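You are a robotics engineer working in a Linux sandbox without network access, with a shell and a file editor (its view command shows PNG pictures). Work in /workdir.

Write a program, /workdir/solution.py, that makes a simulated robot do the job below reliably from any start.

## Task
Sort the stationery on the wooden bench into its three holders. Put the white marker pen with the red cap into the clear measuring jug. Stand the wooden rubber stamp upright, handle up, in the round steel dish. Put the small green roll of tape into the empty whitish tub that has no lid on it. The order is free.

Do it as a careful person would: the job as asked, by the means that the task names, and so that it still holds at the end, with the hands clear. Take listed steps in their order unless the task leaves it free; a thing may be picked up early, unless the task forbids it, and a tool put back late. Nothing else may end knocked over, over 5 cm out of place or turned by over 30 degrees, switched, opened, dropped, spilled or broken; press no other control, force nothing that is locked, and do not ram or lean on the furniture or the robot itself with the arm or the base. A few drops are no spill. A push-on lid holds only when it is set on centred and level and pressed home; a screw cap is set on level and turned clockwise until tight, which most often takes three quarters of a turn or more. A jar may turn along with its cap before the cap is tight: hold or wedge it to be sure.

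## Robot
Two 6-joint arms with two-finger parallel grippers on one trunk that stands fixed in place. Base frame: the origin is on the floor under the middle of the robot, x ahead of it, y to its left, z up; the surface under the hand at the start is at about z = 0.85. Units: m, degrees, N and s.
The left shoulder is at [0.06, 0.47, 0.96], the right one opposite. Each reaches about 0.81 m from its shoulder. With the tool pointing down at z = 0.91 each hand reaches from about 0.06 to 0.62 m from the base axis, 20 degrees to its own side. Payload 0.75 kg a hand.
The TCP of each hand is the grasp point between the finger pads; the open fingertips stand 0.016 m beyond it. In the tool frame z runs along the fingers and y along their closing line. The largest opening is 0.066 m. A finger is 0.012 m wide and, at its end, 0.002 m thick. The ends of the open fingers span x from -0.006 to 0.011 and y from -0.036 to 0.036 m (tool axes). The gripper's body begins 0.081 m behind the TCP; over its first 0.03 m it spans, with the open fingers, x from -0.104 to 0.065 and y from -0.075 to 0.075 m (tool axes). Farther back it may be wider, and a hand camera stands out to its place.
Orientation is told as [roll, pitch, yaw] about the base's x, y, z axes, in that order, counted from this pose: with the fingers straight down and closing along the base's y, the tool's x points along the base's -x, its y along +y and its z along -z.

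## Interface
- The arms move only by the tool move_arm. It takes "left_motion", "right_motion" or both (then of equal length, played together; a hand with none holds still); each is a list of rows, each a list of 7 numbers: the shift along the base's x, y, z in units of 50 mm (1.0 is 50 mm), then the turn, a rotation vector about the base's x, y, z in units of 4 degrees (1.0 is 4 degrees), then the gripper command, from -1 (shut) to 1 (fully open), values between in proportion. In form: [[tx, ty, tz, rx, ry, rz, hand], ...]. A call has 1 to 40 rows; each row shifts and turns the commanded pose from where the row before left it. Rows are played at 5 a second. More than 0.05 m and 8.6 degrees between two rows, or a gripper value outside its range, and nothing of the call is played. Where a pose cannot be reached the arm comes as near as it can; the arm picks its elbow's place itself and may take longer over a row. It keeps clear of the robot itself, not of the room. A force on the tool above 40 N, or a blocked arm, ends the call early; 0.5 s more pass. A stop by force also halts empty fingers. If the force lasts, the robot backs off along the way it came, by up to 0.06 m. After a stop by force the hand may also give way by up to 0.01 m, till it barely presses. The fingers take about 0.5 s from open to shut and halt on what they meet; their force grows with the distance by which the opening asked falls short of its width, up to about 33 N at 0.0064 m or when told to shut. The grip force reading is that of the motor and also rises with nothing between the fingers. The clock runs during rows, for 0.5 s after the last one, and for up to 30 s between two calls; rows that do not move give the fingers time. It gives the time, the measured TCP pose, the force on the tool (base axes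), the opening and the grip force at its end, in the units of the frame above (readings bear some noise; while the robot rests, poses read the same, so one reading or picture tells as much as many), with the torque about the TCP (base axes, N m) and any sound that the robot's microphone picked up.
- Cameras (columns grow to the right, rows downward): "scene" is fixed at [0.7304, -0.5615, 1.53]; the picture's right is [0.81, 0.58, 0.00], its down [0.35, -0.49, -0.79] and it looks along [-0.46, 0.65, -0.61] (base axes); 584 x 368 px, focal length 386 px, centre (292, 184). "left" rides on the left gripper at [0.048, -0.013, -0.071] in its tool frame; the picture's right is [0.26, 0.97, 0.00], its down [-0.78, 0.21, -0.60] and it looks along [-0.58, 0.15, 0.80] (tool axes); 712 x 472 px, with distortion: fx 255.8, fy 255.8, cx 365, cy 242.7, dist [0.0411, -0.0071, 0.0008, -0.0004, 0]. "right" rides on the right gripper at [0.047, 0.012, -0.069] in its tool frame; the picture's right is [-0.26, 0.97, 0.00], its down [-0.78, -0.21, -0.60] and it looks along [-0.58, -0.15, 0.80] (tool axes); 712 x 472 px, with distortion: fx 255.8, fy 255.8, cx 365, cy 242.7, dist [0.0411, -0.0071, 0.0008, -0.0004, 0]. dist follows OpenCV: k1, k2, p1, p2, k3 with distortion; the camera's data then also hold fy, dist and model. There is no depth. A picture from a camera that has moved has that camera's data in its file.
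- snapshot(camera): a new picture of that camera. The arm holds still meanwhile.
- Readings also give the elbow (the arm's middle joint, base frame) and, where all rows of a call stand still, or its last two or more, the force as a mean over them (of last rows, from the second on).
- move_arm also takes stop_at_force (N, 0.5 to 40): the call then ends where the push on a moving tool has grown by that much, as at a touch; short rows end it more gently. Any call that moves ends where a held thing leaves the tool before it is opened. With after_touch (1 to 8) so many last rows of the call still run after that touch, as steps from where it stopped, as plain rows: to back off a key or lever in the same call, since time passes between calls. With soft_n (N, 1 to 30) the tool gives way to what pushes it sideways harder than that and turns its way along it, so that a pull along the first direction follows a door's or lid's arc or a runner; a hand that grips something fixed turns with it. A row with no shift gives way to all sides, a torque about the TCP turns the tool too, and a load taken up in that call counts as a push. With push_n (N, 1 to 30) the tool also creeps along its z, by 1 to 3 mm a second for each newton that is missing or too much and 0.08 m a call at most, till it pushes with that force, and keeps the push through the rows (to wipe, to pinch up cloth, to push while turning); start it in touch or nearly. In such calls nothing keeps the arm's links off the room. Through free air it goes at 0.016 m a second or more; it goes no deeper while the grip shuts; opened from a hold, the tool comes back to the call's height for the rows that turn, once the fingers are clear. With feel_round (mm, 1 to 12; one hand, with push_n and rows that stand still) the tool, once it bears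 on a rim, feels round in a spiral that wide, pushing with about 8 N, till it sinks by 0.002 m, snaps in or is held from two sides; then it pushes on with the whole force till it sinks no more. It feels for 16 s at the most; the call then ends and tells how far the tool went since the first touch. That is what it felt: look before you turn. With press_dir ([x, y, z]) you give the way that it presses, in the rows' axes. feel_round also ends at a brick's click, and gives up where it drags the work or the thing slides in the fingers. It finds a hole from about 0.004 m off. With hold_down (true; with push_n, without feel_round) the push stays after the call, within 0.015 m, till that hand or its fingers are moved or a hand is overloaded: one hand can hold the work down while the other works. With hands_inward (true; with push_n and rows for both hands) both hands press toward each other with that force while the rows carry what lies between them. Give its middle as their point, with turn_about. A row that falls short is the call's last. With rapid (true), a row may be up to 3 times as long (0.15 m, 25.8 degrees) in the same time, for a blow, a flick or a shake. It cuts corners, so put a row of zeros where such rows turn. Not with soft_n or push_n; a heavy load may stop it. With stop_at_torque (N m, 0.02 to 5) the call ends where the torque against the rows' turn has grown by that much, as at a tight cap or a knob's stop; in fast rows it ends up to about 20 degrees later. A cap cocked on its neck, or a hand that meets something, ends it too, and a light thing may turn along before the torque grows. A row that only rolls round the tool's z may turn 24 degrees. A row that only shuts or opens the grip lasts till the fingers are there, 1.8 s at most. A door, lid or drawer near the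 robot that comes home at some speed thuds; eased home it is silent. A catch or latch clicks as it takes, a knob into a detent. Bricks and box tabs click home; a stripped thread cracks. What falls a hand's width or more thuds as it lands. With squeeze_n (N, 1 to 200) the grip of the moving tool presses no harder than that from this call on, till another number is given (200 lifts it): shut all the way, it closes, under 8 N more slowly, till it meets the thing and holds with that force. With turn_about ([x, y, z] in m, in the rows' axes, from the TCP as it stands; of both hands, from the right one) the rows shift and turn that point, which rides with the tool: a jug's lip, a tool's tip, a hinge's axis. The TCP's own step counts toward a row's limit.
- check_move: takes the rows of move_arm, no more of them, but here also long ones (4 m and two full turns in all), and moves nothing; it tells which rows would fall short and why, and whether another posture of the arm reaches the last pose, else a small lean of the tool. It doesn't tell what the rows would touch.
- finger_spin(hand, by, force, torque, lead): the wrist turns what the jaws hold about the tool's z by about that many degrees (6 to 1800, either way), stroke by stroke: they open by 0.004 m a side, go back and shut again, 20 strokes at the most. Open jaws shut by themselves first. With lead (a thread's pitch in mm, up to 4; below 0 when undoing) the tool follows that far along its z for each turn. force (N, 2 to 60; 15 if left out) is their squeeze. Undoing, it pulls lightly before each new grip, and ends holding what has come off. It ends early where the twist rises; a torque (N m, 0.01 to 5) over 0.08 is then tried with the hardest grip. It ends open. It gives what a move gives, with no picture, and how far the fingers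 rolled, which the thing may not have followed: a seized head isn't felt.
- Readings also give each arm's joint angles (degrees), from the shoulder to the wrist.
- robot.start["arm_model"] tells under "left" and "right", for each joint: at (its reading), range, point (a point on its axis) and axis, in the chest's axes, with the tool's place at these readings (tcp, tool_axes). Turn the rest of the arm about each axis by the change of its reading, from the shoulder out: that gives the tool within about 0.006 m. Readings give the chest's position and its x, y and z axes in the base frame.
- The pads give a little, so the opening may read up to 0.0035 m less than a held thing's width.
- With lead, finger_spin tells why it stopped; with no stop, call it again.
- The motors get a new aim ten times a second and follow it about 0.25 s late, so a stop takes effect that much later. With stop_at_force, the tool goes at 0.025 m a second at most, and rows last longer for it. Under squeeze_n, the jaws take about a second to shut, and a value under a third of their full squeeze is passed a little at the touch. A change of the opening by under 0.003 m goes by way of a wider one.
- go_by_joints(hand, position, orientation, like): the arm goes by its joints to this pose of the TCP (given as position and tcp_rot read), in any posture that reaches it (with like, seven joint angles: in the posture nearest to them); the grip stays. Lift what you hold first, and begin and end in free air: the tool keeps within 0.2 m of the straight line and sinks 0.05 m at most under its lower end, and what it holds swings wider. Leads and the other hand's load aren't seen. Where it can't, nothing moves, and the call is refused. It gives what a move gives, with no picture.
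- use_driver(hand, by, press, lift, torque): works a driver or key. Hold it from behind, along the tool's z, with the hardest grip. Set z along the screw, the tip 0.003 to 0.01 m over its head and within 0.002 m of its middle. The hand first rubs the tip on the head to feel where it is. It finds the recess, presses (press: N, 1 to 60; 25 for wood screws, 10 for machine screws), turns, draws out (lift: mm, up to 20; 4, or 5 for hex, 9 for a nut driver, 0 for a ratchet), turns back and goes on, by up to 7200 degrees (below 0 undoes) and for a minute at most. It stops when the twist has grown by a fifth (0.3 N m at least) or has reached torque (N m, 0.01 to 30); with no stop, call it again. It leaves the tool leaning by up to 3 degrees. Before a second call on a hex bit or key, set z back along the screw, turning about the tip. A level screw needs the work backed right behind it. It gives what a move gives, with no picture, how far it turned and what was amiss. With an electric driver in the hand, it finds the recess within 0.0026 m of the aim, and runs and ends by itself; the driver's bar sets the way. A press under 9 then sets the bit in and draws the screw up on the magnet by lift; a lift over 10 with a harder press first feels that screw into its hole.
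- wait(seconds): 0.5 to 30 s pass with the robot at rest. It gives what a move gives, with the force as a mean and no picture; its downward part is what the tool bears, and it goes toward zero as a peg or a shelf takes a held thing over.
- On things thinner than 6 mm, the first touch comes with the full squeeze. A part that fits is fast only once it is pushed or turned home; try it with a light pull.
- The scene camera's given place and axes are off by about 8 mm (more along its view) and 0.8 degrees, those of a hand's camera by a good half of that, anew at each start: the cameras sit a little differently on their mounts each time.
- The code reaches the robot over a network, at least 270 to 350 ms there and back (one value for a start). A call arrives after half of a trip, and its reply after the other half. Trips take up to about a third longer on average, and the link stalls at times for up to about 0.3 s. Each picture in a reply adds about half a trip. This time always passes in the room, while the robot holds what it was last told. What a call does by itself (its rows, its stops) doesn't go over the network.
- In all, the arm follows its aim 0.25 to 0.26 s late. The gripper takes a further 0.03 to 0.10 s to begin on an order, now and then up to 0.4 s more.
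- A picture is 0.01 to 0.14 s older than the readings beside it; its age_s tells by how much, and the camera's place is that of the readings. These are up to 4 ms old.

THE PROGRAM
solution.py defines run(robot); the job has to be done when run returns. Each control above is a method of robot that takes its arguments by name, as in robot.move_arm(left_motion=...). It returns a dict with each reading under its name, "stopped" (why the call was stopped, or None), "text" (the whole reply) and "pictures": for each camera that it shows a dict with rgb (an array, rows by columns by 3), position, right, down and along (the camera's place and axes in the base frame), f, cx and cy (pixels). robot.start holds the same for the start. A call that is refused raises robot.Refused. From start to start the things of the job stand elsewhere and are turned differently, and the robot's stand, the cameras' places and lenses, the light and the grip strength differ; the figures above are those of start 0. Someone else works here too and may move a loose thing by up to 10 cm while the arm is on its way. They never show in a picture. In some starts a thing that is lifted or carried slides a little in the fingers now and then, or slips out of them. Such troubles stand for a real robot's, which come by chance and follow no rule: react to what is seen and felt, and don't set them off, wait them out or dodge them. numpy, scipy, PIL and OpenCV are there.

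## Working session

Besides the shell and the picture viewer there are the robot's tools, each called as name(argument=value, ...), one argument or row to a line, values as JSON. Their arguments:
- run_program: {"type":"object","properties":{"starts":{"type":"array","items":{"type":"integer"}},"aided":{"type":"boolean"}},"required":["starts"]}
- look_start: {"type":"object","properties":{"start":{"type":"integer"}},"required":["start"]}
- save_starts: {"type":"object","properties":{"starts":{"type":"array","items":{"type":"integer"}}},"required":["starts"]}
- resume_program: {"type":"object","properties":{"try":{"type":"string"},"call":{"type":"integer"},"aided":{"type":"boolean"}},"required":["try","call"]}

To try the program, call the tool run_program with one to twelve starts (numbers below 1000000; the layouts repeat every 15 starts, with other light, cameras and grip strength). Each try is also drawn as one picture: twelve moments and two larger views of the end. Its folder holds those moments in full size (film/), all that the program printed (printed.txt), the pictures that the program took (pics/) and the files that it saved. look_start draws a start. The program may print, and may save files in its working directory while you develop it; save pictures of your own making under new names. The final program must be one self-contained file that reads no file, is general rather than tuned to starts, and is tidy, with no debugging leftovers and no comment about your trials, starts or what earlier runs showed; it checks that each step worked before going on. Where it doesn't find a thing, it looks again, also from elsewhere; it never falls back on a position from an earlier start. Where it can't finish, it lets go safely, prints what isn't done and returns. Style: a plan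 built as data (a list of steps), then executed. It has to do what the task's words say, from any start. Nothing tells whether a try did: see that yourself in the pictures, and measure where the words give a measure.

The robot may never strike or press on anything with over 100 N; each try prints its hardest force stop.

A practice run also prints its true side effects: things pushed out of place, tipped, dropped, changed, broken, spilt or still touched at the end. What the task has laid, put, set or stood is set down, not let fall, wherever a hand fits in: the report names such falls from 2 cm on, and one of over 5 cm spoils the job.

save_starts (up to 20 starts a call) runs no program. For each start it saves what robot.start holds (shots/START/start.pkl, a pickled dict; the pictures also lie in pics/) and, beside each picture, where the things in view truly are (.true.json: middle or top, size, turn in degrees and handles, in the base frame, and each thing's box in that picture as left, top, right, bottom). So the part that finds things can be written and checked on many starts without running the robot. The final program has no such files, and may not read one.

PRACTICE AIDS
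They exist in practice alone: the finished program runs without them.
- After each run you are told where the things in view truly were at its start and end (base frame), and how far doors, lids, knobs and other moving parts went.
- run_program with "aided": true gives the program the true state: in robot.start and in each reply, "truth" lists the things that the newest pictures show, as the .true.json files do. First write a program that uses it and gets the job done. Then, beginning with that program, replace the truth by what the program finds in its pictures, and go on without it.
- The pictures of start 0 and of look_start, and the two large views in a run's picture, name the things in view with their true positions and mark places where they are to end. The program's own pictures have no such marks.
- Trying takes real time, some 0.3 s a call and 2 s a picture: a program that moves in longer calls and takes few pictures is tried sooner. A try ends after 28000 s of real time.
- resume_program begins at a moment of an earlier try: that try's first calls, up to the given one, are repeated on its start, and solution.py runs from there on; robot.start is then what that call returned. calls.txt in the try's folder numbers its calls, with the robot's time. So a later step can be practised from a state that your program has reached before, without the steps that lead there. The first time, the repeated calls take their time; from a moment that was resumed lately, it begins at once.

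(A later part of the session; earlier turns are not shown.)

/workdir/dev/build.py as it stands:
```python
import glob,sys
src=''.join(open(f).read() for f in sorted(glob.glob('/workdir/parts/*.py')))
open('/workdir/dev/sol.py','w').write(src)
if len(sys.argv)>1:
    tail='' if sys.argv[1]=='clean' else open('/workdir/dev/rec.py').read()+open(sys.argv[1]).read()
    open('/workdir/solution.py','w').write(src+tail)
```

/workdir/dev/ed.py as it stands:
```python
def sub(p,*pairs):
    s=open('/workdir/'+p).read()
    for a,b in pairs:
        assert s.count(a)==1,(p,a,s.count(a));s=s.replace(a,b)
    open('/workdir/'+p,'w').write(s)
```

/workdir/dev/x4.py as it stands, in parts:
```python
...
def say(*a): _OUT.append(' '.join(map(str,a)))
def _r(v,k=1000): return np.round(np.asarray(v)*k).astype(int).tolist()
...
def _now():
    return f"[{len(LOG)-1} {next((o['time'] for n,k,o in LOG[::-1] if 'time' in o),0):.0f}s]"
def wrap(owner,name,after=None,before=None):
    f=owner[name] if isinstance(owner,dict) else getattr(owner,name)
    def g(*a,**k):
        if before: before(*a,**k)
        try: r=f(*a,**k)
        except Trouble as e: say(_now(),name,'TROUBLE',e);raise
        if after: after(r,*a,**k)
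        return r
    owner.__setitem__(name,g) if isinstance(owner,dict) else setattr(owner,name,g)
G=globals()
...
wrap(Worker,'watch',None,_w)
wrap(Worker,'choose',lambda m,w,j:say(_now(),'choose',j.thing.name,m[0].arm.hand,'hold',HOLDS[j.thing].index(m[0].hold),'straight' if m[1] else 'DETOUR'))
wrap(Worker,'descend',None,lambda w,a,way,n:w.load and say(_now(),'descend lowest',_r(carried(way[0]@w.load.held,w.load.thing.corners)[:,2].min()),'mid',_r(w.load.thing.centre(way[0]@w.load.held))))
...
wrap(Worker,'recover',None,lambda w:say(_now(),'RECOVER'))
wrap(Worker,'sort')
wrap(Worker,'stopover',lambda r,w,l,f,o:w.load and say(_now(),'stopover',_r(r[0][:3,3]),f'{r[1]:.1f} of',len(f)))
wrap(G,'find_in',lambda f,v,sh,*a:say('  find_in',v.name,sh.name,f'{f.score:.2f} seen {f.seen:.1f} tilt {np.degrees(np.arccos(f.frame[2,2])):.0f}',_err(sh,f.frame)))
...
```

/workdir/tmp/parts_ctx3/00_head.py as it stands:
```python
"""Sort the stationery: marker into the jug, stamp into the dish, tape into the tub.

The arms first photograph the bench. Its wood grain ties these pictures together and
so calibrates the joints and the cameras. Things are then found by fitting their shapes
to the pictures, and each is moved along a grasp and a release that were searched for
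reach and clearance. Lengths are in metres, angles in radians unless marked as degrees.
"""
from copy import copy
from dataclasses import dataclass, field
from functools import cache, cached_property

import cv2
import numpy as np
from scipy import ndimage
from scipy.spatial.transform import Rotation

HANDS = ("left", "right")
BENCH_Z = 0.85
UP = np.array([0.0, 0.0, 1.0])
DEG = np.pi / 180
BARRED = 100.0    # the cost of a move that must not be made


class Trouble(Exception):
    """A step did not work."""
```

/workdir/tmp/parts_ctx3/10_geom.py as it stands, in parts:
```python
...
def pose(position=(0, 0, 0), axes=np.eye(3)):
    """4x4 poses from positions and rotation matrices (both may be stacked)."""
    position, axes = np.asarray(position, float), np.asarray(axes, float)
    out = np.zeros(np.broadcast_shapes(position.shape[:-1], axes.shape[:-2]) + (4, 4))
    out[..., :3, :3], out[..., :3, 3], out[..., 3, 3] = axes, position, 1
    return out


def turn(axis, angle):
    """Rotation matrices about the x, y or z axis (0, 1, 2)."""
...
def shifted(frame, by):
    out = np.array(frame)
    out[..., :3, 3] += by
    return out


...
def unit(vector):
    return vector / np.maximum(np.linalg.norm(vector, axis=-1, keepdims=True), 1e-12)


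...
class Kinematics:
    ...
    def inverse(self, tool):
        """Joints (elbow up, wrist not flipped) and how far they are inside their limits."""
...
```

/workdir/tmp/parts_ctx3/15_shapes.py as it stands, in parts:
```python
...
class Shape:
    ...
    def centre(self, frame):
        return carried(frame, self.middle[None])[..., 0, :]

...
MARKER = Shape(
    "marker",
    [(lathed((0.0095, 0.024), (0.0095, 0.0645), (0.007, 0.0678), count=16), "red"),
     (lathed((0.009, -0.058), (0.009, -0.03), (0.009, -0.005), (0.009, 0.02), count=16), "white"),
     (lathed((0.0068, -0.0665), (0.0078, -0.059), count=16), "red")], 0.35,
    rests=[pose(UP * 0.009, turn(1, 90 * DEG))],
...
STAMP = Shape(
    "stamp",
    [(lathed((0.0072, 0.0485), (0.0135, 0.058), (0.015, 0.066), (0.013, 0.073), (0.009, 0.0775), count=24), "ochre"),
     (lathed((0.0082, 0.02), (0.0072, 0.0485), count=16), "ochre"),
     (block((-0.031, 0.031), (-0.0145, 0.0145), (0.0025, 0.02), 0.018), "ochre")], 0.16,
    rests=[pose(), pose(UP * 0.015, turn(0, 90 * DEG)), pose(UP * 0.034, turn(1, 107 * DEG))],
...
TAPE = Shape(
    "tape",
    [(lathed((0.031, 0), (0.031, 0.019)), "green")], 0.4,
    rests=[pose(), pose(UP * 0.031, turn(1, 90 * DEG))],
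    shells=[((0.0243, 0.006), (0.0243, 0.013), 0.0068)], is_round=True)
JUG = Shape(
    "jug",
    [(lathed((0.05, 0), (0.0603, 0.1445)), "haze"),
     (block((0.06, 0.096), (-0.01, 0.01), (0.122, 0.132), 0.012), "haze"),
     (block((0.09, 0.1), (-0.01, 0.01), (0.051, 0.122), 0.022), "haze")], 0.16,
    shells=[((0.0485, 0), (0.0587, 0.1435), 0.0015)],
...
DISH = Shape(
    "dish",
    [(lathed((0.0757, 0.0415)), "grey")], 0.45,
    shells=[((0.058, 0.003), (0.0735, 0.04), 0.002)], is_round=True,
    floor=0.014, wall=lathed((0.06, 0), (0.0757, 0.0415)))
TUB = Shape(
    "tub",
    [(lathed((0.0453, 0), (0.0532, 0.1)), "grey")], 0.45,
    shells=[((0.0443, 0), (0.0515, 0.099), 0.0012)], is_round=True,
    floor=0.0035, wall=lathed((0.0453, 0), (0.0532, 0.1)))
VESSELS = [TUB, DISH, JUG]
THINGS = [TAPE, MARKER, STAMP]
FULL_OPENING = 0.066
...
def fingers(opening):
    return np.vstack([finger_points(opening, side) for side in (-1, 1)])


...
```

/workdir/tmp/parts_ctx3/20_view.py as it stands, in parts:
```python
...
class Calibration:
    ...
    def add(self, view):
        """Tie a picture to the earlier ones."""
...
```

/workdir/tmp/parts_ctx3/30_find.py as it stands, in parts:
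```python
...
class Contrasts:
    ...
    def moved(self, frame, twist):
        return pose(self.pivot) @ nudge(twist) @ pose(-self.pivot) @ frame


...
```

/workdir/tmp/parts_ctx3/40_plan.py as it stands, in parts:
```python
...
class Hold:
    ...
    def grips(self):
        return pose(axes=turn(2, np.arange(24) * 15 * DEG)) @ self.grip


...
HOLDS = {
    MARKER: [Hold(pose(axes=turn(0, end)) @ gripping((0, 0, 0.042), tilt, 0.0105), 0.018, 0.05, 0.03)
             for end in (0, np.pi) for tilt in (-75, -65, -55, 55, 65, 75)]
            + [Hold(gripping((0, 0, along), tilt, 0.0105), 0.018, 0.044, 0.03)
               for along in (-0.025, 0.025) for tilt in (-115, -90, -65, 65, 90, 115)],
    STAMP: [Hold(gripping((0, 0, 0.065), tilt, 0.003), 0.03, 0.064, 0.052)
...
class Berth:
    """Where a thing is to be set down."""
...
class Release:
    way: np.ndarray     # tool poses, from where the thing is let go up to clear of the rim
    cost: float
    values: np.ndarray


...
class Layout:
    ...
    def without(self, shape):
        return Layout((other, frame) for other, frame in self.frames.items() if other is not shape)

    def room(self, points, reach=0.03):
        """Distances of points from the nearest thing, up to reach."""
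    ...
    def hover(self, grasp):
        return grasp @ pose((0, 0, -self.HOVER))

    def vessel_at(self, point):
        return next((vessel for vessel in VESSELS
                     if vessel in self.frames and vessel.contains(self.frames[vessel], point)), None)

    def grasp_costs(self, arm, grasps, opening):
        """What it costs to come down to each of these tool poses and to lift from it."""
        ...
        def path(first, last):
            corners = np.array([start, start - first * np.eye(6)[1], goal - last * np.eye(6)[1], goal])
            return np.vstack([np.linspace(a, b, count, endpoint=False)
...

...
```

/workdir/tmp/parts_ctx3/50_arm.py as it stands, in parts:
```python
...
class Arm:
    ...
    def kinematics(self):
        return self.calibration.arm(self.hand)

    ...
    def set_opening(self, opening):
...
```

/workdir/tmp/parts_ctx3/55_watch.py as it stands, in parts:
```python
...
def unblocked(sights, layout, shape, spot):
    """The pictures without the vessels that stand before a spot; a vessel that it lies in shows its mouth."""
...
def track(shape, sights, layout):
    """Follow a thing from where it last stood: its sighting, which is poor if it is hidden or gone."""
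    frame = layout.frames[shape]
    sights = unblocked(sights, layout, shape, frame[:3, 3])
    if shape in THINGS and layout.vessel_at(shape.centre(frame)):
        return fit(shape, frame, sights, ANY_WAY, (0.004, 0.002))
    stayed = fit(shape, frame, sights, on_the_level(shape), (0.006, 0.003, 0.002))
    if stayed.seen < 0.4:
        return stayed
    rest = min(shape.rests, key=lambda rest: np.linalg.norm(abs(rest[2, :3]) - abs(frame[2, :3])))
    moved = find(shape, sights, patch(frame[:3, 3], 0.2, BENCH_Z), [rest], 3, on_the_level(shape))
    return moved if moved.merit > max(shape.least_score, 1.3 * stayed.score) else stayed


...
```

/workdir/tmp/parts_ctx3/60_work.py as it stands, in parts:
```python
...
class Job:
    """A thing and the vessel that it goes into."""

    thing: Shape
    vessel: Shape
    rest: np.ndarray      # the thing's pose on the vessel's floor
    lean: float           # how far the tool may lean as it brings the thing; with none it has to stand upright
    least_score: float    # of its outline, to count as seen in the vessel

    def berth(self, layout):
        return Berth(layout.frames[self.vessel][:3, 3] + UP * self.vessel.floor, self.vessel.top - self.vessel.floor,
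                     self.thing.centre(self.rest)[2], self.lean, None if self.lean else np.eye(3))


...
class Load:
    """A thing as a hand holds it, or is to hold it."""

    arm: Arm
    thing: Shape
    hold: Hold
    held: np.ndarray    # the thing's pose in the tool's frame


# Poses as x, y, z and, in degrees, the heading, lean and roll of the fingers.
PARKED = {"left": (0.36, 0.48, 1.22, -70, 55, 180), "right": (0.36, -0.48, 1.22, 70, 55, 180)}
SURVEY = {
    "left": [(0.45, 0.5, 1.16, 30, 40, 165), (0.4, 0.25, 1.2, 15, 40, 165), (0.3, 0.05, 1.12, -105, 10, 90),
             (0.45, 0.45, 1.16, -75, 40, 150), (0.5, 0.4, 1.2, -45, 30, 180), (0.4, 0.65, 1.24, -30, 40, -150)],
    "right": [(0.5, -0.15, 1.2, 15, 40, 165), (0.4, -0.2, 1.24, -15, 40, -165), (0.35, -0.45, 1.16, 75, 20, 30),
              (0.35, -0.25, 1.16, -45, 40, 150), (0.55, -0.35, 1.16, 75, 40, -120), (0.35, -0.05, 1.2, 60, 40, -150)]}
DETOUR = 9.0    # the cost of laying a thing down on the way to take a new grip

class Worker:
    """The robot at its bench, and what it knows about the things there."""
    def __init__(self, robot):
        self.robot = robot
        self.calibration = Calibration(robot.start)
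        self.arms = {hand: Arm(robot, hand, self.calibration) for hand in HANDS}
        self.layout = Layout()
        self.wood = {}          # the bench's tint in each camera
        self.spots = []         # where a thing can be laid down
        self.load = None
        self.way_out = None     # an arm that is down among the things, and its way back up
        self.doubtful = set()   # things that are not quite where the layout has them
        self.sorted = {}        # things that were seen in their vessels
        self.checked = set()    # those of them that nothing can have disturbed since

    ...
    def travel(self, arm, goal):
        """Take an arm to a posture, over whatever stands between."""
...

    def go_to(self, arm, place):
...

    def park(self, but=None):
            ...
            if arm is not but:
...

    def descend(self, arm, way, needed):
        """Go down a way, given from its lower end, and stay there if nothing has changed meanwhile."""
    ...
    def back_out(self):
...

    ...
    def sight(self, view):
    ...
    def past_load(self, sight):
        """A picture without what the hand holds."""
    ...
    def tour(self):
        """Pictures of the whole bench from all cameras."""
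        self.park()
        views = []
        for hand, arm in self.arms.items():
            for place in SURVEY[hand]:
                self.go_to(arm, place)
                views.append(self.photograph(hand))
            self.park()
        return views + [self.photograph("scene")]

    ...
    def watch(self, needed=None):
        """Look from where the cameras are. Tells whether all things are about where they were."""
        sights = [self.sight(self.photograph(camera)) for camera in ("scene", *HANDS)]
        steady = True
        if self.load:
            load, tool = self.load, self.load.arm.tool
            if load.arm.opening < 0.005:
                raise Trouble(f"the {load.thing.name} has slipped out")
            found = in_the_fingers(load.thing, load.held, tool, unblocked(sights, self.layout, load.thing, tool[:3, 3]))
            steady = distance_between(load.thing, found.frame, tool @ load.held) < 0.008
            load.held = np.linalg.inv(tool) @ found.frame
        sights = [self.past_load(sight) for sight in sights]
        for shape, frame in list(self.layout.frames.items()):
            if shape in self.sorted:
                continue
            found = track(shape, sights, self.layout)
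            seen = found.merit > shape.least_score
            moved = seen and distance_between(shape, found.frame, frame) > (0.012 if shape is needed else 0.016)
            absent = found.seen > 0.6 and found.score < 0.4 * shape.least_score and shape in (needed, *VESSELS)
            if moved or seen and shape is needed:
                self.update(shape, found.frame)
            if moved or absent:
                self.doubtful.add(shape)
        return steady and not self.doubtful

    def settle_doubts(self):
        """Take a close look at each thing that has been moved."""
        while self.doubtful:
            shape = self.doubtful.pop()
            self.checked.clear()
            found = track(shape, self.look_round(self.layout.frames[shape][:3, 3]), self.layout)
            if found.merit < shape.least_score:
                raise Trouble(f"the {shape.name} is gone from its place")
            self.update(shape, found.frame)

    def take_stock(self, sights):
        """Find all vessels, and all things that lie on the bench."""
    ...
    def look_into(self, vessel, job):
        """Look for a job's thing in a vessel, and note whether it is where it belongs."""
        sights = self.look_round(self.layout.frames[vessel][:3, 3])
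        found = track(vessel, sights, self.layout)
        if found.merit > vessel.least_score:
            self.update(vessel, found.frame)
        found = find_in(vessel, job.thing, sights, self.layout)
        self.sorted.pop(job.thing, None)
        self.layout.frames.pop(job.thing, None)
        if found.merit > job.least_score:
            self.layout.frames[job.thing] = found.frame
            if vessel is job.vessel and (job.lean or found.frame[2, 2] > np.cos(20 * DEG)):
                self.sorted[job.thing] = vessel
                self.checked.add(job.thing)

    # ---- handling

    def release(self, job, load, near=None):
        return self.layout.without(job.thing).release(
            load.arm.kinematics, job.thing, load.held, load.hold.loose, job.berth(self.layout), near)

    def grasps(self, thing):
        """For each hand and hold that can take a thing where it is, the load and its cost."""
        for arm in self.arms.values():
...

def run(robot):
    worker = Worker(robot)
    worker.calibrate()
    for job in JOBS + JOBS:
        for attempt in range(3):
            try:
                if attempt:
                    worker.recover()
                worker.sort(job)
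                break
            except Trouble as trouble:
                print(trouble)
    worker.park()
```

```bash
cd /workdir && cat > tmp/e1.py <<'E'
import sys;sys.path.insert(0,'/workdir/dev')
from ed import sub
sub('parts/55_watch.py',
('''    frame = layout.frames[shape]
    sights = unblocked(sights, layout, shape, frame[:3, 3])
    if shape in THINGS and''','''    frame = layout.frames[shape]
    if shape in VESSELS:
        sights = [sight for sight in sights if unit(sight.view.eye - frame[:3, 3])[2] > np.sin(17 * DEG)]
    sights = unblocked(sights, layout, shape, frame[:3, 3])
    if shape in THINGS and'''))
sub('parts/60_work.py',
('''    least_score: float    # of its outline, to count as seen in the vessel

''','''    least_score: float    # of its outline, to count as seen in the vessel

    def __str__(self):
        return f"the {self.thing.name} into the {self.vessel.name}"

'''),
('''    arm: Arm
    thing: Shape
    hold: Hold
    held: np.ndarray    # the thing's pose in the tool's frame
''','''    arm: Arm
    job: Job
    hold: Hold
    held: np.ndarray    # the thing's pose in the tool's frame

    @property
    def thing(self):
        return self.job.thing
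'''),
('''DETOUR = 9.0 ''','''SURVEY_SHIFTS = [(0, 0, 0, 0, 0, 0), (-0.04, 0.05, 0, 0, 5, 0), (-0.03, -0.05, 0, 0, 5, 0)]    # one for each tour
DETOUR = 9.0 '''),
('''        self.load = None
        self.way_out = None ''','''        self.shifts = cycle(SURVEY_SHIFTS)
        self.load = None
        self.way_out = None '''),
('''        self.sorted = {} ''','''        self.faint = set()      # things that were missed once in this move, and need not be missed again
        self.sorted = {} '''),
('''        views = []
        for hand, arm in self.arms.items():
            for place in SURVEY[hand]:
                self.go_to(arm, place)''','''        views, shift = [], next(self.shifts)
        for hand, arm in self.arms.items():
            for place in SURVEY[hand]:
                self.go_to(arm, np.add(place, shift))'''),
('''            if moved or absent:
                self.doubtful.add(shape)
''','''            if moved or absent and shape not in self.faint:
                self.doubtful.add(shape)
            if absent:
                self.faint.add(shape)
'''),
('''            if found.merit < shape.least_score:
                raise Trouble(f"the {shape.name} is gone''','''            if found.merit < 0.7 * shape.least_score:
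                raise Trouble(f"the {shape.name} is gone'''),
('''        if found.merit > vessel.least_score:''','''        if found.merit > 0.7 * vessel.least_score:'''),
)
s=open('/workdir/parts/60_work.py').read()
s=s[:s.index('    # ---- handling')]+'''    # ---- choosing

    def release(self, load, near=None):
        """The best way for a load into its vessel."""
        return self.layout.without(load.thing).release(
            load.arm.kinematics, load.thing, load.held, load.hold.loose, load.job.berth(self.layout), near)

    def grasps(self, job):
        """For each hand and hold that can take a thing where it is, the load and its cost."""
        for arm in self.arms.values():
            for hold in HOLDS[job.thing]:
                costs = self.layout.grasp_costs(arm.kinematics, self.layout.frames[job.thing] @ hold.grips, hold.wide)
                if costs.min() < BARRED:
                    yield Load(arm, job, hold, np.linalg.inv(hold.grips[costs.argmin()])), costs.min() + hold.cost

    def free_spots(self, thing):
        """Some bare spots of the bench with no other thing near."""
        spots = self.spots[self.layout.without(thing).room(self.spots + UP * 0.03, 0.1) > 0.09]
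        return spots[::len(spots) // 14 + 1]

    def stopovers(self, job):
        """Poses for a thing on free spots of the bench, and what it costs to take it on from each."""
        layout, thing = self.layout.without(job.thing), job.thing
        places = pose(self.free_spots(thing)[:, None, None], turn(2, np.arange(8) * 45 * DEG)[:, None])
        frames = (places @ np.array(thing.rests[:2])).reshape(-1, 4, 4)
        loads = [Load(arm, job, hold, np.linalg.inv(hold.grip)) for arm in self.arms.values() for hold in HOLDS[thing]]
        endings = sorted(((self.release(load).cost + load.hold.cost, load) for load in loads), key=itemgetter(0))
        onward = np.full(len(frames), BARRED)
        for cost, load in endings[:3]:
            for index, frame in enumerate(frames):
                costs = layout.grasp_costs(load.arm.kinematics, frame @ load.hold.grips[::3], load.hold.wide)
                onward[index] = min(onward[index], cost + costs.min())
        return frames, onward

    def stopover(self, load, frames, onward):
        """The cost of laying a load down in the best of these poses and of going on, and that pose."""
        costs = self.layout.without(load.thing).grasp_costs(
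            load.arm.kinematics, frames @ np.linalg.inv(load.held), load.hold.loose)
        return min(zip(np.where(costs < BARRED, costs + onward, np.inf), frames),
                   key=itemgetter(0), default=(np.inf, None))

    def choose(self, job):
        """The best grip on a thing, be it one that takes it to its vessel by way of a stopover."""
        grasps = list(self.grasps(job))
        options = [(cost + self.release(load).cost, load) for load, cost in grasps]
        if grasps and min(cost for cost, _ in options) > DETOUR + 5:
            stopovers = self.stopovers(job)
            options += [(cost + DETOUR + self.stopover(load, *stopovers)[0], load) for load, cost in grasps]
        cost, load = min(options, key=itemgetter(0), default=(BARRED, None))
        if cost >= BARRED:
            raise Trouble(f"no hand can take {job}")
        return load

    def needs_new_grip(self):
        """Whether the load is better laid down and taken again than brought to its vessel as it is held."""
        cost = self.release(self.load).cost
        return cost >= BARRED or (cost > DETOUR + 5
                                  and cost > DETOUR + self.stopover(self.load, *self.stopovers(self.load.job))[0])

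    # ---- handling

    def pick_up(self, job):
        """Grip a thing, lift it, and see how it sits in the fingers."""
        thing = job.thing
        self.faint.clear()
        for _ in range(6):
            self.settle_doubts()
            load = self.choose(job)
            arm, grip = load.arm, np.linalg.inv(load.held)
            self.park(but=arm)
            arm.set_opening(load.hold.wide)
            self.travel(arm, arm.kinematics.inverse(self.layout.hover(self.layout.frames[thing] @ grip))[0])
            if self.watch(thing):
                grasp = self.layout.frames[thing] @ grip
                if self.descend(arm, [grasp, self.layout.hover(grasp)], thing):
                    break
        else:
            raise Trouble(f"the {thing.name} does not keep still")
        frame = self.layout.frames[thing]
        arm.set_opening(0)
        if abs(arm.opening - load.hold.width) > 0.006:
            arm.set_opening(load.hold.wide)
            raise Trouble(f"the fingers did not get hold of the {thing.name}")
        held = np.linalg.inv(arm.tool) @ frame
        load.held = shifted(held, [0, (load.held - held)[1, 3], 0])
        self.load = load
        del self.layout.frames[thing]
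        vessel = self.layout.vessel_at(thing.centre(frame))
        self.way_out = arm, [shifted(arm.tool, UP * (0.05 + (vessel.top - 0.03 if vessel else 0)))]
        self.back_out()
        self.watch()

    def set_down(self, plan, vessel=None):
        """Bring the load down along a release that is planned anew after each look, and let go."""
        load, arm, release = self.load, self.load.arm, None
        self.faint.clear()
        for _ in range(7):
            self.settle_doubts()
            release = plan(release)
            self.park(but=arm)
            self.travel(arm, arm.kinematics.inverse(release.way[-1])[0])
            if self.watch(vessel):
                release = plan(release)
                step = np.linalg.inv(arm.tool) @ release.way[-1]
                in_place = np.linalg.norm(step[:3, 3]) < 0.04 and np.trace(step[:3, :3]) > 2.8
                if in_place and self.descend(arm, release.way, vessel):
                    break
        else:
            raise Trouble(f"the {load.thing.name} cannot be brought down steadily")
        self.layout.frames[load.thing], self.load = arm.tool @ load.held, None
        arm.set_opening(load.hold.loose)
        self.back_out()
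        arm.set_opening(FULL_OPENING)

    def put_in(self):
        """Set the load down in its vessel, and see that it rests there."""
        load, job = self.load, self.load.job

        def plan(last):
            releases = [self.release(load, last.values)] if last else []
            if not last or releases[0].cost > last.cost + 2:
                releases.append(self.release(load))
            release = min(releases, key=attrgetter("cost"))
            if release.cost >= BARRED:
                raise Trouble(f"this grip does not take {job}")
            return release

        self.set_down(plan, job.vessel)
        self.look_into(job.vessel, job)
        if job.thing not in self.sorted:
            raise Trouble(f"the {job.thing.name} is not seen to rest properly in the {job.vessel.name}")

    def lay_down(self):
        """Lay the load on the bench: where it is best taken on, else in any attitude."""
        load, thing = self.load, self.load.thing
        stopovers = self.stopovers(load.job)

        def plan(_):
            cost, frame = self.stopover(load, *stopovers)
            if np.isfinite(cost):
                low = shifted(frame, UP * 0.001) @ np.linalg.inv(load.held)
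                return Release(np.array([low, shifted(low, UP * 0.05)]), cost)
            for spot in self.free_spots(thing):
                release = self.layout.release(load.arm.kinematics, thing, load.held, load.hold.loose,
                                              Berth(spot, 0, 0.01, 55 * DEG))
                if release.cost < BARRED:
                    return release
            raise Trouble(f"there is no place to lay the {thing.name} down")

        self.set_down(plan)
        self.doubtful.add(thing)

    # ---- steps

    def sort(self, job):
        """Bring a thing into its vessel, unless it is there."""
        if self.load and self.load.job is not job:
            self.lay_down()
        if job.vessel not in self.layout.frames:
            raise Trouble(f"the {job.vessel.name} is not found")
        if job.thing in self.sorted and job.thing not in self.checked:
            self.look_into(job.vessel, job)
            if job.thing not in self.sorted:
                raise Trouble(f"the {job.thing.name} no longer rests properly in the {job.vessel.name}")
        for vessel in sorted(VESSELS, key=lambda vessel: vessel is not job.vessel):
            if not self.load and job.thing not in self.layout.frames and vessel in self.layout.frames:
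                self.look_into(vessel, job)
        if not self.load and job.thing not in self.layout.frames:
            raise Trouble(f"the {job.thing.name} is not found")
        for _ in range(3):
            if job.thing in self.sorted:
                break
            if not self.load:
                self.pick_up(job)
            if self.needs_new_grip():
                self.lay_down()
            else:
                self.put_in()
        if job.thing not in self.sorted:
            raise Trouble(f"no grip takes {job}")

    def stand_back(self):
        """Empty the hands, take them clear, and see whether anything has been moved."""
        if self.load:
            self.lay_down()
        self.park()
        if self.wood and not self.watch():
            self.settle_doubts()
            self.park()

    def recover(self):
        """After a failed step: get clear of the things, and find out anew where they are."""
        self.checked.clear()
        if self.load:
            self.load.arm.set_opening(0)
            if self.load.arm.opening < 0.005:
                self.load = None
        self.back_out()
        for arm in self.arms.values():
            if not (self.load and self.load.arm is arm):
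                arm.set_opening(FULL_OPENING)
        if self.wood:
            self.take_stock([self.past_load(self.sight(view)) for view in self.tour()])


# ---------------------------------------------------------------- the plan

JOBS = [Job(STAMP, DISH, pose(), 0, 0.16),
        Job(TAPE, TUB, pose(), 35 * DEG, 0.25),
        Job(MARKER, JUG, MARKER.leanings[0], 55 * DEG, 0.2)]

# Each step is a method of the worker and its arguments. The second round makes good what failed or was disturbed.
ROUND = [(Worker.sort, job) for job in JOBS] + [(Worker.stand_back,)]
PLAN = [(Worker.calibrate,)] + 2 * ROUND
ATTEMPTS = 3


def run(robot):
    worker, failed = Worker(robot), False
    for step, *arguments in PLAN:
        for _ in range(ATTEMPTS):
            try:
                if failed:
                    worker.recover()
                step(worker, *arguments)
            except Exception as trouble:    # whatever stops one step, the rest of the plan goes on
                print(step.__name__, *arguments, "failed:", trouble)
                failed = True
            else:
                failed = False
                break
    for job in JOBS:
        print("Done:" if job.thing in worker.sorted else "Not done:", job)
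'''
open('/workdir/parts/60_work.py','w').write(s)
sub('parts/60_work.py',("self.spots = []         #","self.spots = np.zeros((0, 3))    #"))
sub('parts/00_head.py',("from functools import cache, cached_property\n","from functools import cache, cached_property\nfrom itertools import cycle\nfrom operator import attrgetter, itemgetter\n"))
sub('parts/40_plan.py',("    values: np.ndarray\n","    values: np.ndarray = None    # of the search that found it\n"))
sub('dev/x4.py',
("m[0].arm.hand,'hold',HOLDS[j.thing].index(m[0].hold),'straight' if m[1] else 'DETOUR'))","m.arm.hand,'hold',HOLDS[j.thing].index(m.hold)))\nwrap(Worker,'needs_new_grip',lambda r,w:r and say(_now(),'NEW GRIP'))"),
("_r(r[0][:3,3]),f'{r[1]:.1f} of'","r[1] is not None and _r(r[1][:3,3]),f'{r[0]:.1f} of'"),
("""        except Trouble as e: say(_now(),name,'TROUBLE',e);raise
""","""        except Trouble as e: say(_now(),name,'TROUBLE',e);raise
        except Exception: import traceback;say(_now(),name,'ERROR',traceback.format_exc());raise
"""),
("wrap(Worker,'sort')","wrap(Worker,'sort');wrap(Worker,'stand_back')"),
("def run(robot):\n","def run(robot):\n    PLAN[:]=[(getattr(Worker,s[0].__name__),*s[1:]) for s in PLAN]\n"),
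("    owner.__setitem__(name,g) if","    g.__name__=name\n    owner.__setitem__(name,g) if"),
)
E
python3 tmp/e1.py && python3 dev/build.py dev/x4.py && python3 -c "import solution"
```

```text
(no output)
```

```bash
cd /workdir && python3 - <<'E'
import sys;sys.path.insert(0,'/workdir/dev')
from ed import sub
sub('parts/60_work.py',
('''        self.sorted.pop(job.thing, None)
''','''        self.sorted.pop(job.thing, None)
        self.checked.discard(job.thing)
'''),
('''        print("Done:" if job.thing in worker.sorted else "Not done:", job)''',
'''        print("Done:" if job.thing in worker.checked else
              "Not confirmed:" if job.thing in worker.sorted else "Not done:", job)'''))
E
cat > dev/f1.py <<'E'
_seen=set();_nng=Worker.needs_new_grip
def _forced(w):
    if w.load.thing in _seen: return _nng(w)
    _seen.add(w.load.thing);say('FORCED DETOUR');return True
Worker.needs_new_grip=_forced
E
cat dev/x4.py dev/f1.py > tmp/x.py && python3 dev/build.py tmp/x.py
```

```text
(no output)
```

run_program(
  starts=[12,2],
  aided=true,
)

```text
start 12: the program ran to its end; ended at 1336 s after 529 calls; force stops 0; side effects: marker on the floor; picture: runs/011_start12/film.png
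truly, at the start (base frame, m): marker pen middle [0.369, 0.322, 0.859], turned -30.0 degrees; sample jug middle [0.569, 0.338, 0.922], turned -15.0 degrees; tested stamp middle [0.341, 0.111, 0.889], turned 6.0 degrees; parts dish top [0.71, 0.169, 0.864], turned 178.0 degrees; insulating tape middle [0.42, -0.06, 0.859], turned 159.0 degrees; returns tub middle [0.555, -0.02, 0.9], turned 68.0 degrees
truly, at the end (base frame, m): marker pen middle [0.344, 0.078, 0.008], turned 18.0 degrees; sample jug middle [0.569, 0.338, 0.922], turned -15.0 degrees; tested stamp middle [0.709, 0.17, 0.903], turned -10.0 degrees; parts dish top [0.71, 0.169, 0.864], turned 178.0 degrees; insulating tape middle [0.563, -0.013, 0.863], turned 42.0 degrees; returns tub middle [0.556, -0.02, 0.9], turned 68.0 degrees
truly, parts that move: parts scale tare button slides from 0 (shut) to 2 (open) mm: -0 at the start, -0 to -0 on the way, -0 at the end; degreaser spray trigger turns from 0 (shut) to 20 (open) degrees: -0 at the start, -0 to -0 on the way, -0 at the end
sort the marker into the jug failed: the left arm stopped: stopped in row 20 (left hand): the held thing left the tool; the commanded pose is now the measured one
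sort the marker into the jug failed: the marker is not found
sort the marker into the jug failed: the marker is not found
sort the marker into the jug failed: the marker is not found
sort the marker into the jug failed: the marker is not found
sort the marker into the jug failed: the marker is not found
Not confirmed: the stamp into the dish
Not confirmed: the tape into the tub
Not done: the marker into the jug

start 2: the program ran to its end; ended at 2182 s after 818 calls; force stops 0; side effects: stamp tipped; picture: runs/011_start2/film.png
truly, at the start (base frame, m): marker pen middle [0.285, 0.151, 0.859], turned -155.0 degrees; sample jug middle [0.515, 0.19, 0.922], turned 0.0 degrees; tested stamp middle [0.441, -0.024, 0.889], turned 56.0 degrees; parts dish top [0.568, 0.024, 0.864], turned 87.0 degrees; insulating tape middle [0.264, -0.105, 0.859], turned 114.0 degrees; returns tub middle [0.516, -0.14, 0.9], turned -170.0 degrees; parts scale tare button middle [0.564, 0.455, 0.869], slid to -0.0 (shut 0.0, open 0.002)
truly, at the end (base frame, m): marker pen middle [0.498, 0.189, 0.909], turned -136.0 degrees; sample jug middle [0.515, 0.19, 0.922], turned 0.0 degrees; tested stamp middle [0.452, 0.11, 0.875], turned -108.0 degrees; parts dish top [0.568, 0.024, 0.864], turned 87.0 degrees; insulating tape middle [0.513, -0.147, 0.863], turned 85.0 degrees; returns tub middle [0.516, -0.14, 0.9], turned -170.0 degrees
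truly, parts that move: parts scale tare button slides from 0 (shut) to 2 (open) mm: -0 at the start, -0 to -0 on the way, -0 at the end; degreaser spray trigger turns from 0 (shut) to 20 (open) degrees: -0 at the start, -0 to -0 on the way, -0 at the end
sort the stamp into the dish failed: the right arm stopped: stopped in row 10 (right hand): the held thing left the tool; the commanded pose is now the measured one
sort the stamp into the dish failed: the stamp is not found
sort the stamp into the dish failed: the stamp is not found
sort the marker into the jug failed: the marker is not seen to rest properly in the jug
sort the marker into the jug failed: the marker is not found
sort the marker into the jug failed: the marker is not found
sort the stamp into the dish failed: the stamp is not found
sort the stamp into the dish failed: the stamp is not found
sort the stamp into the dish failed: the stamp is not found
sort the marker into the jug failed: the marker is not found
sort the marker into the jug failed: the marker is not found
sort the marker into the jug failed: the marker is not found
Not done: the stamp into the dish
Not confirmed: the tape into the tub
Not done: the marker into the jug
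```

```bash
cd /workdir && grep -v "  track" runs/011_start12/trace.txt | cut -c1-150 | sed -n 1,110p
```

```text
  locate tub 0.50 seen 8.8 [556, -17, 850] err [1, 3, 0] tilt 0
  locate dish 0.62 seen 9.1 [710, 172, 850] err [0, 3, 0] tilt None
  locate jug 0.29 seen 7.2 [555, 345, 850] err [5, 2, 0] tilt 0
  locate tape 0.63 seen 7.8 [422, -57, 850] err [2, 3, 0] tilt 0
  locate marker 0.61 seen 8.6 [369, 326, 859] err [1, 4, 0] tilt 0
  locate stamp 0.35 seen 7.9 [343, 113, 850] err [2, 2, 1] tilt 0
  spots 43
[31 85s] choose stamp left hold 4
[32 98s] opening 0.064 0.0659 0.1
[33 105s] watch stamp
[37 110s] follow left to [342, 113, 917] err [17, -27, 7] [-6, -1, -4] F [0.7, -3.9, 4.6]
[37 110s] watch stamp
[41 114s] opening 0 0.0283 33.0
[42 116s] follow left to [343, 111, 967] err [-13, 7, 13] [-3, 2, 4] F [-0.9, 1.0, -9.4]
[42 116s] watch 
  held stamp 0.49 seen 1.9 shift 0.0 rot [0, 0, 0] err [3, 2, 6] tilt 0
FORCED DETOUR
[45 116s] stopover [300, -40, 850] 0.2 of 208
[46 126s] watch 
  held stamp 0.43 seen 1.8 shift 0.0 rot [0, 0, 0] err [2, -2, 6] tilt 1
[49 126s] stopover [300, -40, 850] 0.2 of 208
[49 126s] descend lowest 853 mid [300, -40, 891]
[50 130s] follow left to [299, -38, 918] err [11, 1, 40] [-8, -3, -1] F [-1.0, 1.8, 10.2]
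[50 130s] watch 
  held stamp 0.49 seen 1.8 shift 8.2 rot [2, 4, -2] err [3, 0, 2] tilt 0
[54 134s] follow left to [299, -38, 968] err [-7, 31, -88] [8, 3, 2] F [-0.3, 1.2, -9.4]
[54 134s] stopover [500, 160, 850] 0.3 of 208
[55 141s] watch 
  held stamp 0.50 seen 1.9 shift 0.0 rot [0, 0, 0] err [0, 3, 1] tilt 4
[58 141s] stopover [500, 160, 850] 0.3 of 208
[58 141s] descend lowest 853 mid [500, 160, 891]
[59 145s] follow left to [500, 156, 922] err [9, -5, 29] [-3, -3, 2] F [1.9, -3.5, 5.0]
[59 145s] watch 
  held stamp 0.41 seen 1.9 shift 9.0 rot [6, 7, 3] err [4, 5, 1] tilt 4
[63 150s] follow left to [500, 156, 972] err [-2, 1, -4] [-2, 0, 2] F [-0.1, 2.2, -9.7]
[63 150s] stopover [500, 160, 850] 0.3 of 208
[64 151s] watch 
  held stamp 0.48 seen 1.9 shift 0.0 rot [0, 0, 0] err [3, 5, 1] tilt 11
[67 151s] stopover [500, 160, 850] 0.3 of 208
[67 151s] descend lowest 853 mid [500, 160, 891]
[68 156s] follow left to [495, 152, 923] err [15, 9, 35] [1, -4, 2] F [1.8, -5.3, 6.5]
[68 156s] watch 
  held stamp 0.42 seen 1.8 shift 0.0 rot [0, 0, 0] err [4, 6, 2] tilt 11
[72 160s] opening 0.052 0.0517 0.0
[73 162s] follow left to [495, 152, 973] err [-8, -7, 0] [-1, 2, 0] F [4.7, -5.3, -5.6]
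[74 164s] opening 0.066 0.0657 0.0
[74 164s] look_round [502, 161, 855]
[81 181s] choose stamp left hold 4
[82 184s] opening 0.064 0.0657 0.1
[83 190s] watch stamp
[87 195s] follow left to [501, 165, 922] err [-11, 2, -35] [3, 3, -2] F [-10.5, 7.4, 2.5]
[87 195s] watch stamp
[91 199s] opening 0 0.0279 32.8
[92 201s] follow left to [502, 164, 970] err [-9, 8, -12] [-4, 0, 3] F [-0.4, 0.4, -9.9]
[92 201s] watch 
  held stamp 0.45 seen 1.8 shift 0.0 rot [0, 0, 0] err [1, 1, -1] tilt 2
[96 208s] watch dish
  held stamp 0.58 seen 1.2 shift 0.0 rot [0, 0, 0] err [2, 1, 1] tilt 2
[99 208s] descend lowest 864 mid [710, 172, 902]
[100 212s] follow left to [706, 174, 931] err [8, -17, 12] [2, -5, -1] F [14.3, -6.8, 9.1]
[100 212s] watch dish
  held stamp 0.53 seen 1.4 shift 0.0 rot [0, 0, 0] err [3, 0, 0] tilt 1
[104 216s] opening 0.052 0.0519 0.0
[105 218s] follow left to [706, 174, 984] err [-11, 6, -14] [1, 2, 0] F [-20.3, 9.8, -3.4]
[106 220s] opening 0.066 0.0659 0.0
[106 220s] look_round [712, 171, 850]
  find_in dish stamp 0.41 seen 4.0 tilt 5 err [0, 4, 5] tilt 0
[113 230s] choose tape right hold 6
[115 244s] opening 0.036 0.0359 0.1
[116 252s] watch tape
[120 256s] follow right to [401, -46, 872] err [8, 13, 15] [4, -4, 0] F [2.9, 3.7, 4.8]
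[120 256s] watch tape
[124 260s] opening 0 0.0137 33.8
[125 262s] follow right to [401, -45, 923] err [-9, 6, 27] [1, 1, 1] F [0.1, -0.8, -8.4]
[125 262s] watch 
  held tape 0.81 seen 1.4 shift 0.0 rot [0, 0, 0] err [2, 2, -1] tilt 1
FORCED DETOUR
[128 262s] stopover [340, 0, 850] 15.8 of 160
[129 270s] watch 
  held tape 0.81 seen 1.3 shift 0.0 rot [0, 0, 0] err [2, 3, 1] tilt 1
[132 270s] stopover [340, 0, 850] 15.8 of 160
[132 270s] descend lowest 851 mid [340, 0, 860]
[133 274s] follow right to [319, 13, 873] err [6, -10, -7] [-5, 2, -3] F [4.9, 9.3, 11.4]
[133 274s] watch 
  held tape 0.78 seen 1.1 shift 0.0 rot [0, 0, 0] err [2, 3, 1] tilt 0
[137 278s] opening 0.023 0.0226 0.1
[138 280s] follow right to [319, 13, 923] err [4, 7, 12] [4, -5, 2] F [0.2, -1.9, -8.2]
[139 282s] opening 0.066 0.0659 0.0
[139 282s] look_round [340, -1, 850]
[146 296s] choose tape right hold 6
[147 303s] opening 0.036 0.0359 0.0
[148 307s] watch tape
[152 311s] follow right to [318, 10, 873] err [-12, -1, -28] [-1, 2, -2] F [1.7, 4.6, 4.5]
[152 311s] watch tape
[156 315s] opening 0 0.0137 33.6
[157 317s] follow right to [317, 10, 918] err [2, 11, 28] [2, -2, 0] F [-0.8, -1.3, -7.7]
[157 317s] watch 
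  held tape 0.82 seen 1.2 shift 4.4 rot [-1, 0, 1] err [2, 2, -2] tilt 1
[160 317s] stopover [340, 0, 850] 15.8 of 160
[161 329s] watch tub
  held tape 0.79 seen 1.2 shift 0.0 rot [0, 0, 0] err [2, 2, 0] tilt 58
[164 329s] descend lowest 886 mid [563, -13, 912]
[165 336s] follow right to [574, -5, 935] err [4, 6, -37] [-1, 2, 1] F [-23.7, -21.4, -4.5]
[165 336s] watch tub
  held tape 0.87 seen 0.7 shift 0.0 rot [0, 0, 0] err [1, 2, -2] tilt 34
[169 340s] opening 0.023 0.0224 0.2
[170 344s] follow right to [566, -12, 1027] err [0, 8, 39] [2, -1, 0] F [17.9, 17.2, 1.2]
[171 345s] opening 0.066 0.0655 0.1
[171 345s] look_round [556, -18, 850]
  find_in tub tape 0.50 seen 1.1 tilt 98 err [-3, -4, 12] tilt 0
```

```bash
cd /workdir && grep -v "  track" runs/011_start2/trace.txt | grep -v "locate [tdj]" | cut -c1-150 | sed -n 1,135p
```

```text
  locate marker 0.66 seen 6.7 [284, 150, 859] err [-2, -1, 0] tilt 0
  locate stamp 0.28 seen 7.1 [437, -24, 850] err [-4, 0, 1] tilt 0
  spots 29
[31 84s] choose stamp right hold 4
[32 98s] opening 0.064 0.066 0.2
[33 105s] watch stamp
[37 110s] follow right to [436, -26, 917] err [12, 0, -1] [-1, 2, 1] F [-11.3, -12.9, 1.4]
[37 110s] watch stamp
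[41 113s] opening 0 0.0279 33.5
[42 115s] follow right to [439, -25, 968] err [5, -21, -43] [-4, 4, -6] F [-0.7, -0.9, -10.7]
[42 115s] watch 
  held stamp 0.37 seen 1.7 shift 0.0 rot [0, 0, 0] err [-3, -1, -1] tilt 1
FORCED DETOUR
[45 115s] stopover [380, 80, 850] 0.1 of 128
[46 123s] sort TROUBLE the right arm stopped: stopped in row 10 (right hand): the held thing left the tool; the commanded pose is now the measured one
[46 123s] RECOVER
[47 125s] opening 0 0.0 24.9
[48 126s] opening 0.066 0.066 0.3
[49 128s] opening 0.066 0.066 0.0
  locate marker 0.63 seen 7.2 [284, 150, 859] err [-2, -1, 0] tilt 0
  locate stamp 0.13 seen 8.4 [437, 76, 884] err [-4, 2, -3] tilt 106
[79 213s] look_round [564, 23, 850]
  find_in dish stamp 0.00 seen 2.0 tilt 6 err [25, -30, 21] tilt 106
[86 234s] look_round [513, -141, 850]
  find_in tub stamp 0.00 seen 3.1 tilt 65 err [55, -168, 7] tilt 106
[94 257s] look_round [497, 189, 850]
  find_in jug stamp 0.00 seen 3.0 tilt 85 err [4, -3, -9] tilt 106
[102 281s] sort TROUBLE the stamp is not found
[102 281s] RECOVER
[103 284s] opening 0.066 0.066 0.0
[104 285s] opening 0.066 0.066 0.0
  locate marker 0.65 seen 6.9 [284, 150, 859] err [-2, -2, 0] tilt 0
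  locate stamp 0.11 seen 6.1 [413, 87, 884] err [-13, 6, -3] tilt 106
[134 369s] look_round [564, 23, 850]
  find_in dish stamp 0.00 seen 2.0 tilt 5 err [25, -29, 20] tilt 106
[141 389s] look_round [513, -141, 850]
  find_in tub stamp 0.00 seen 3.1 tilt 64 err [56, -168, 7] tilt 106
[149 412s] look_round [497, 188, 850]
  find_in jug stamp 0.00 seen 3.2 tilt 107 err [-1, 0, -2] tilt 106
[157 437s] sort TROUBLE the stamp is not found
[157 437s] RECOVER
[158 440s] opening 0.066 0.066 0.0
[159 441s] opening 0.066 0.066 0.0
  locate marker 0.66 seen 6.7 [284, 150, 859] err [-2, -1, 0] tilt 0
  locate stamp 0.11 seen 7.0 [903, 197, 850] err [451, 87, 15] tilt 106
[189 524s] choose tape right hold 6
[190 534s] opening 0.036 0.036 0.0
[191 541s] watch tape
[194 541s] look_round [337, -155, 850]
[201 554s] choose tape right hold 6
[202 558s] opening 0.036 0.036 0.2
[203 562s] watch tape
[207 567s] follow right to [317, -143, 872] err [-5, 14, 13] [-3, 0, -6] F [2.9, 2.9, 6.0]
[207 567s] watch tape
[211 570s] opening 0 0.0132 32.9
[212 572s] follow right to [316, -142, 922] err [-11, -20, -18] [-3, 3, -1] F [0.4, 0.0, -9.7]
[212 572s] watch 
  held tape 0.80 seen 1.5 shift 0.0 rot [0, 0, 0] err [-3, 1, -1] tilt 0
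FORCED DETOUR
[215 572s] stopover [380, -80, 850] 4.8 of 208
[216 580s] watch 
  held tape 0.79 seen 1.5 shift 0.0 rot [0, 0, 0] err [-1, 1, 1] tilt 1
[219 580s] stopover [380, -80, 850] 4.8 of 208
[219 580s] descend lowest 851 mid [380, -80, 860]
[220 584s] follow right to [359, -67, 873] err [-11, 11, -5] [-2, 2, 5] F [-0.1, 0.1, 7.1]
[220 584s] watch 
  held tape 0.79 seen 1.4 shift 0.0 rot [0, 0, 0] err [-2, 1, 0] tilt 1
[224 588s] opening 0.023 0.0231 0.0
[225 590s] follow right to [359, -67, 923] err [6, -2, -12] [1, -2, 3] F [-1.0, -0.9, -8.8]
[226 592s] opening 0.066 0.0657 0.0
[226 592s] look_round [379, -79, 850]
[233 608s] choose tape right hold 6
[234 612s] opening 0.036 0.0357 0.1
[235 618s] watch tape
[239 622s] follow right to [357, -68, 873] err [-3, -2, -12] [-1, -1, 2] F [2.8, 3.6, 5.6]
[239 622s] watch tape
[243 626s] opening 0 0.0132 33.2
[244 628s] follow right to [356, -69, 921] err [2, -21, -8] [-2, 1, -4] F [-0.8, -1.0, -9.7]
[244 628s] watch 
  held tape 0.81 seen 1.4 shift 3.3 rot [0, 5, -1] err [-3, -1, 0] tilt 4
[248 634s] watch tub
  held tape 0.80 seen 1.1 shift 0.0 rot [0, 0, 0] err [-3, 0, 0] tilt 16
[251 634s] descend lowest 867 mid [512, -149, 885]
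[252 640s] follow right to [501, -131, 901] err [3, 0, 1] [1, -5, 1] F [6.2, 3.4, 6.7]
[252 640s] watch tub
  held tape 0.53 seen 0.6 shift 0.0 rot [0, 0, 0] err [-3, -1, 1] tilt 14
[256 644s] opening 0.023 0.0228 0.0
[257 647s] follow right to [498, -134, 1009] err [-8, -4, -20] [0, 4, 1] F [25.1, 16.2, 6.0]
[258 649s] opening 0.066 0.0657 0.1
[258 649s] look_round [512, -141, 850]
  find_in tub tape 0.56 seen 1.0 tilt 10 err [-2, 0, 5] tilt 0
[265 660s] choose marker left hold 3
[267 672s] opening 0.05 0.0501 0.0
[268 679s] watch marker
[272 683s] follow left to [240, 130, 868] err [-5, -20, 12] [-4, 0, 0] F [-1.5, -2.9, 7.5]
[272 683s] watch marker
[276 687s] opening 0 0.0192 33.2
[277 689s] follow left to [239, 128, 918] err [6, -5, -9] [2, 2, -4] F [-0.7, -0.7, -9.0]
[277 689s] watch 
  held marker 0.53 seen 1.9 shift 0.0 rot [0, 0, 0] err [-3, -3, -1] tilt 2
FORCED DETOUR
[280 689s] stopover [380, -80, 859] 1.0 of 64
[281 710s] watch 
  held marker 0.45 seen 2.0 shift 0.0 rot [0, 0, 0] err [-5, -4, 1] tilt 2
[284 710s] stopover [380, -80, 859] 1.0 of 64
[284 710s] descend lowest 850 mid [380, -80, 860]
[285 714s] follow left to [346, -46, 869] err [7, 5, 9] [0, -4, 2] F [1.0, -2.7, 6.6]
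[285 714s] watch 
  held marker 0.48 seen 1.9 shift 0.0 rot [0, 0, 0] err [-5, -3, 2] tilt 2
[289 717s] opening 0.03 0.03 0.5
[290 719s] follow left to [346, -46, 919] err [-6, -4, -18] [1, 4, -1] F [0.5, -1.2, -8.1]
[291 721s] opening 0.066 0.066 0.0
[291 721s] look_round [381, -79, 861]
[299 748s] choose marker left hold 3
[301 762s] opening 0.05 0.0501 0.0
[302 770s] watch marker
[306 775s] follow left to [346, -44, 870] err [18, -15, 1] [0, -3, -1] F [-7.0, 12.5, 2.7]
[306 775s] watch marker
[310 778s] opening 0 0.0189 32.9
[311 781s] follow left to [349, -46, 920] err [-18, 5, -4] [1, 4, -3] F [-0.9, 0.2, -9.1]
[311 781s] watch 
  held marker 0.48 seen 1.8 shift 0.0 rot [0, 0, 0] err [-7, 0, 1] tilt 0
[315 788s] watch jug
  held marker 0.49 seen 1.3 shift 0.0 rot [0, 0, 0] err [-4, 0, 4] tilt 52
[318 788s] descend lowest 854 mid [493, 189, 913]
[319 795s] follow left to [481, 177, 953] err [-6, -29, 7] [1, 0, -1] F [7.9, -5.7, 10.0]
[319 795s] watch jug
  held marker 0.33 seen 1.6 shift 0.0 rot [0, 0, 0] err [-4, -3, 3] tilt 51
[323 798s] opening 0.03 0.0297 0.1
[324 802s] follow left to [470, 185, 1115] err [3, 6, 10] [0, 0, 0] F [22.2, -12.1, 11.1]
[325 804s] opening 0.066 0.0657 0.1
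[325 804s] look_round [497, 190, 850]
  find_in jug marker 0.11 seen 4.0 tilt 89 err [17, 1, -37] tilt 48
[332 819s] sort TROUBLE the marker is not seen to rest properly in the jug
[332 819s] RECOVER
```

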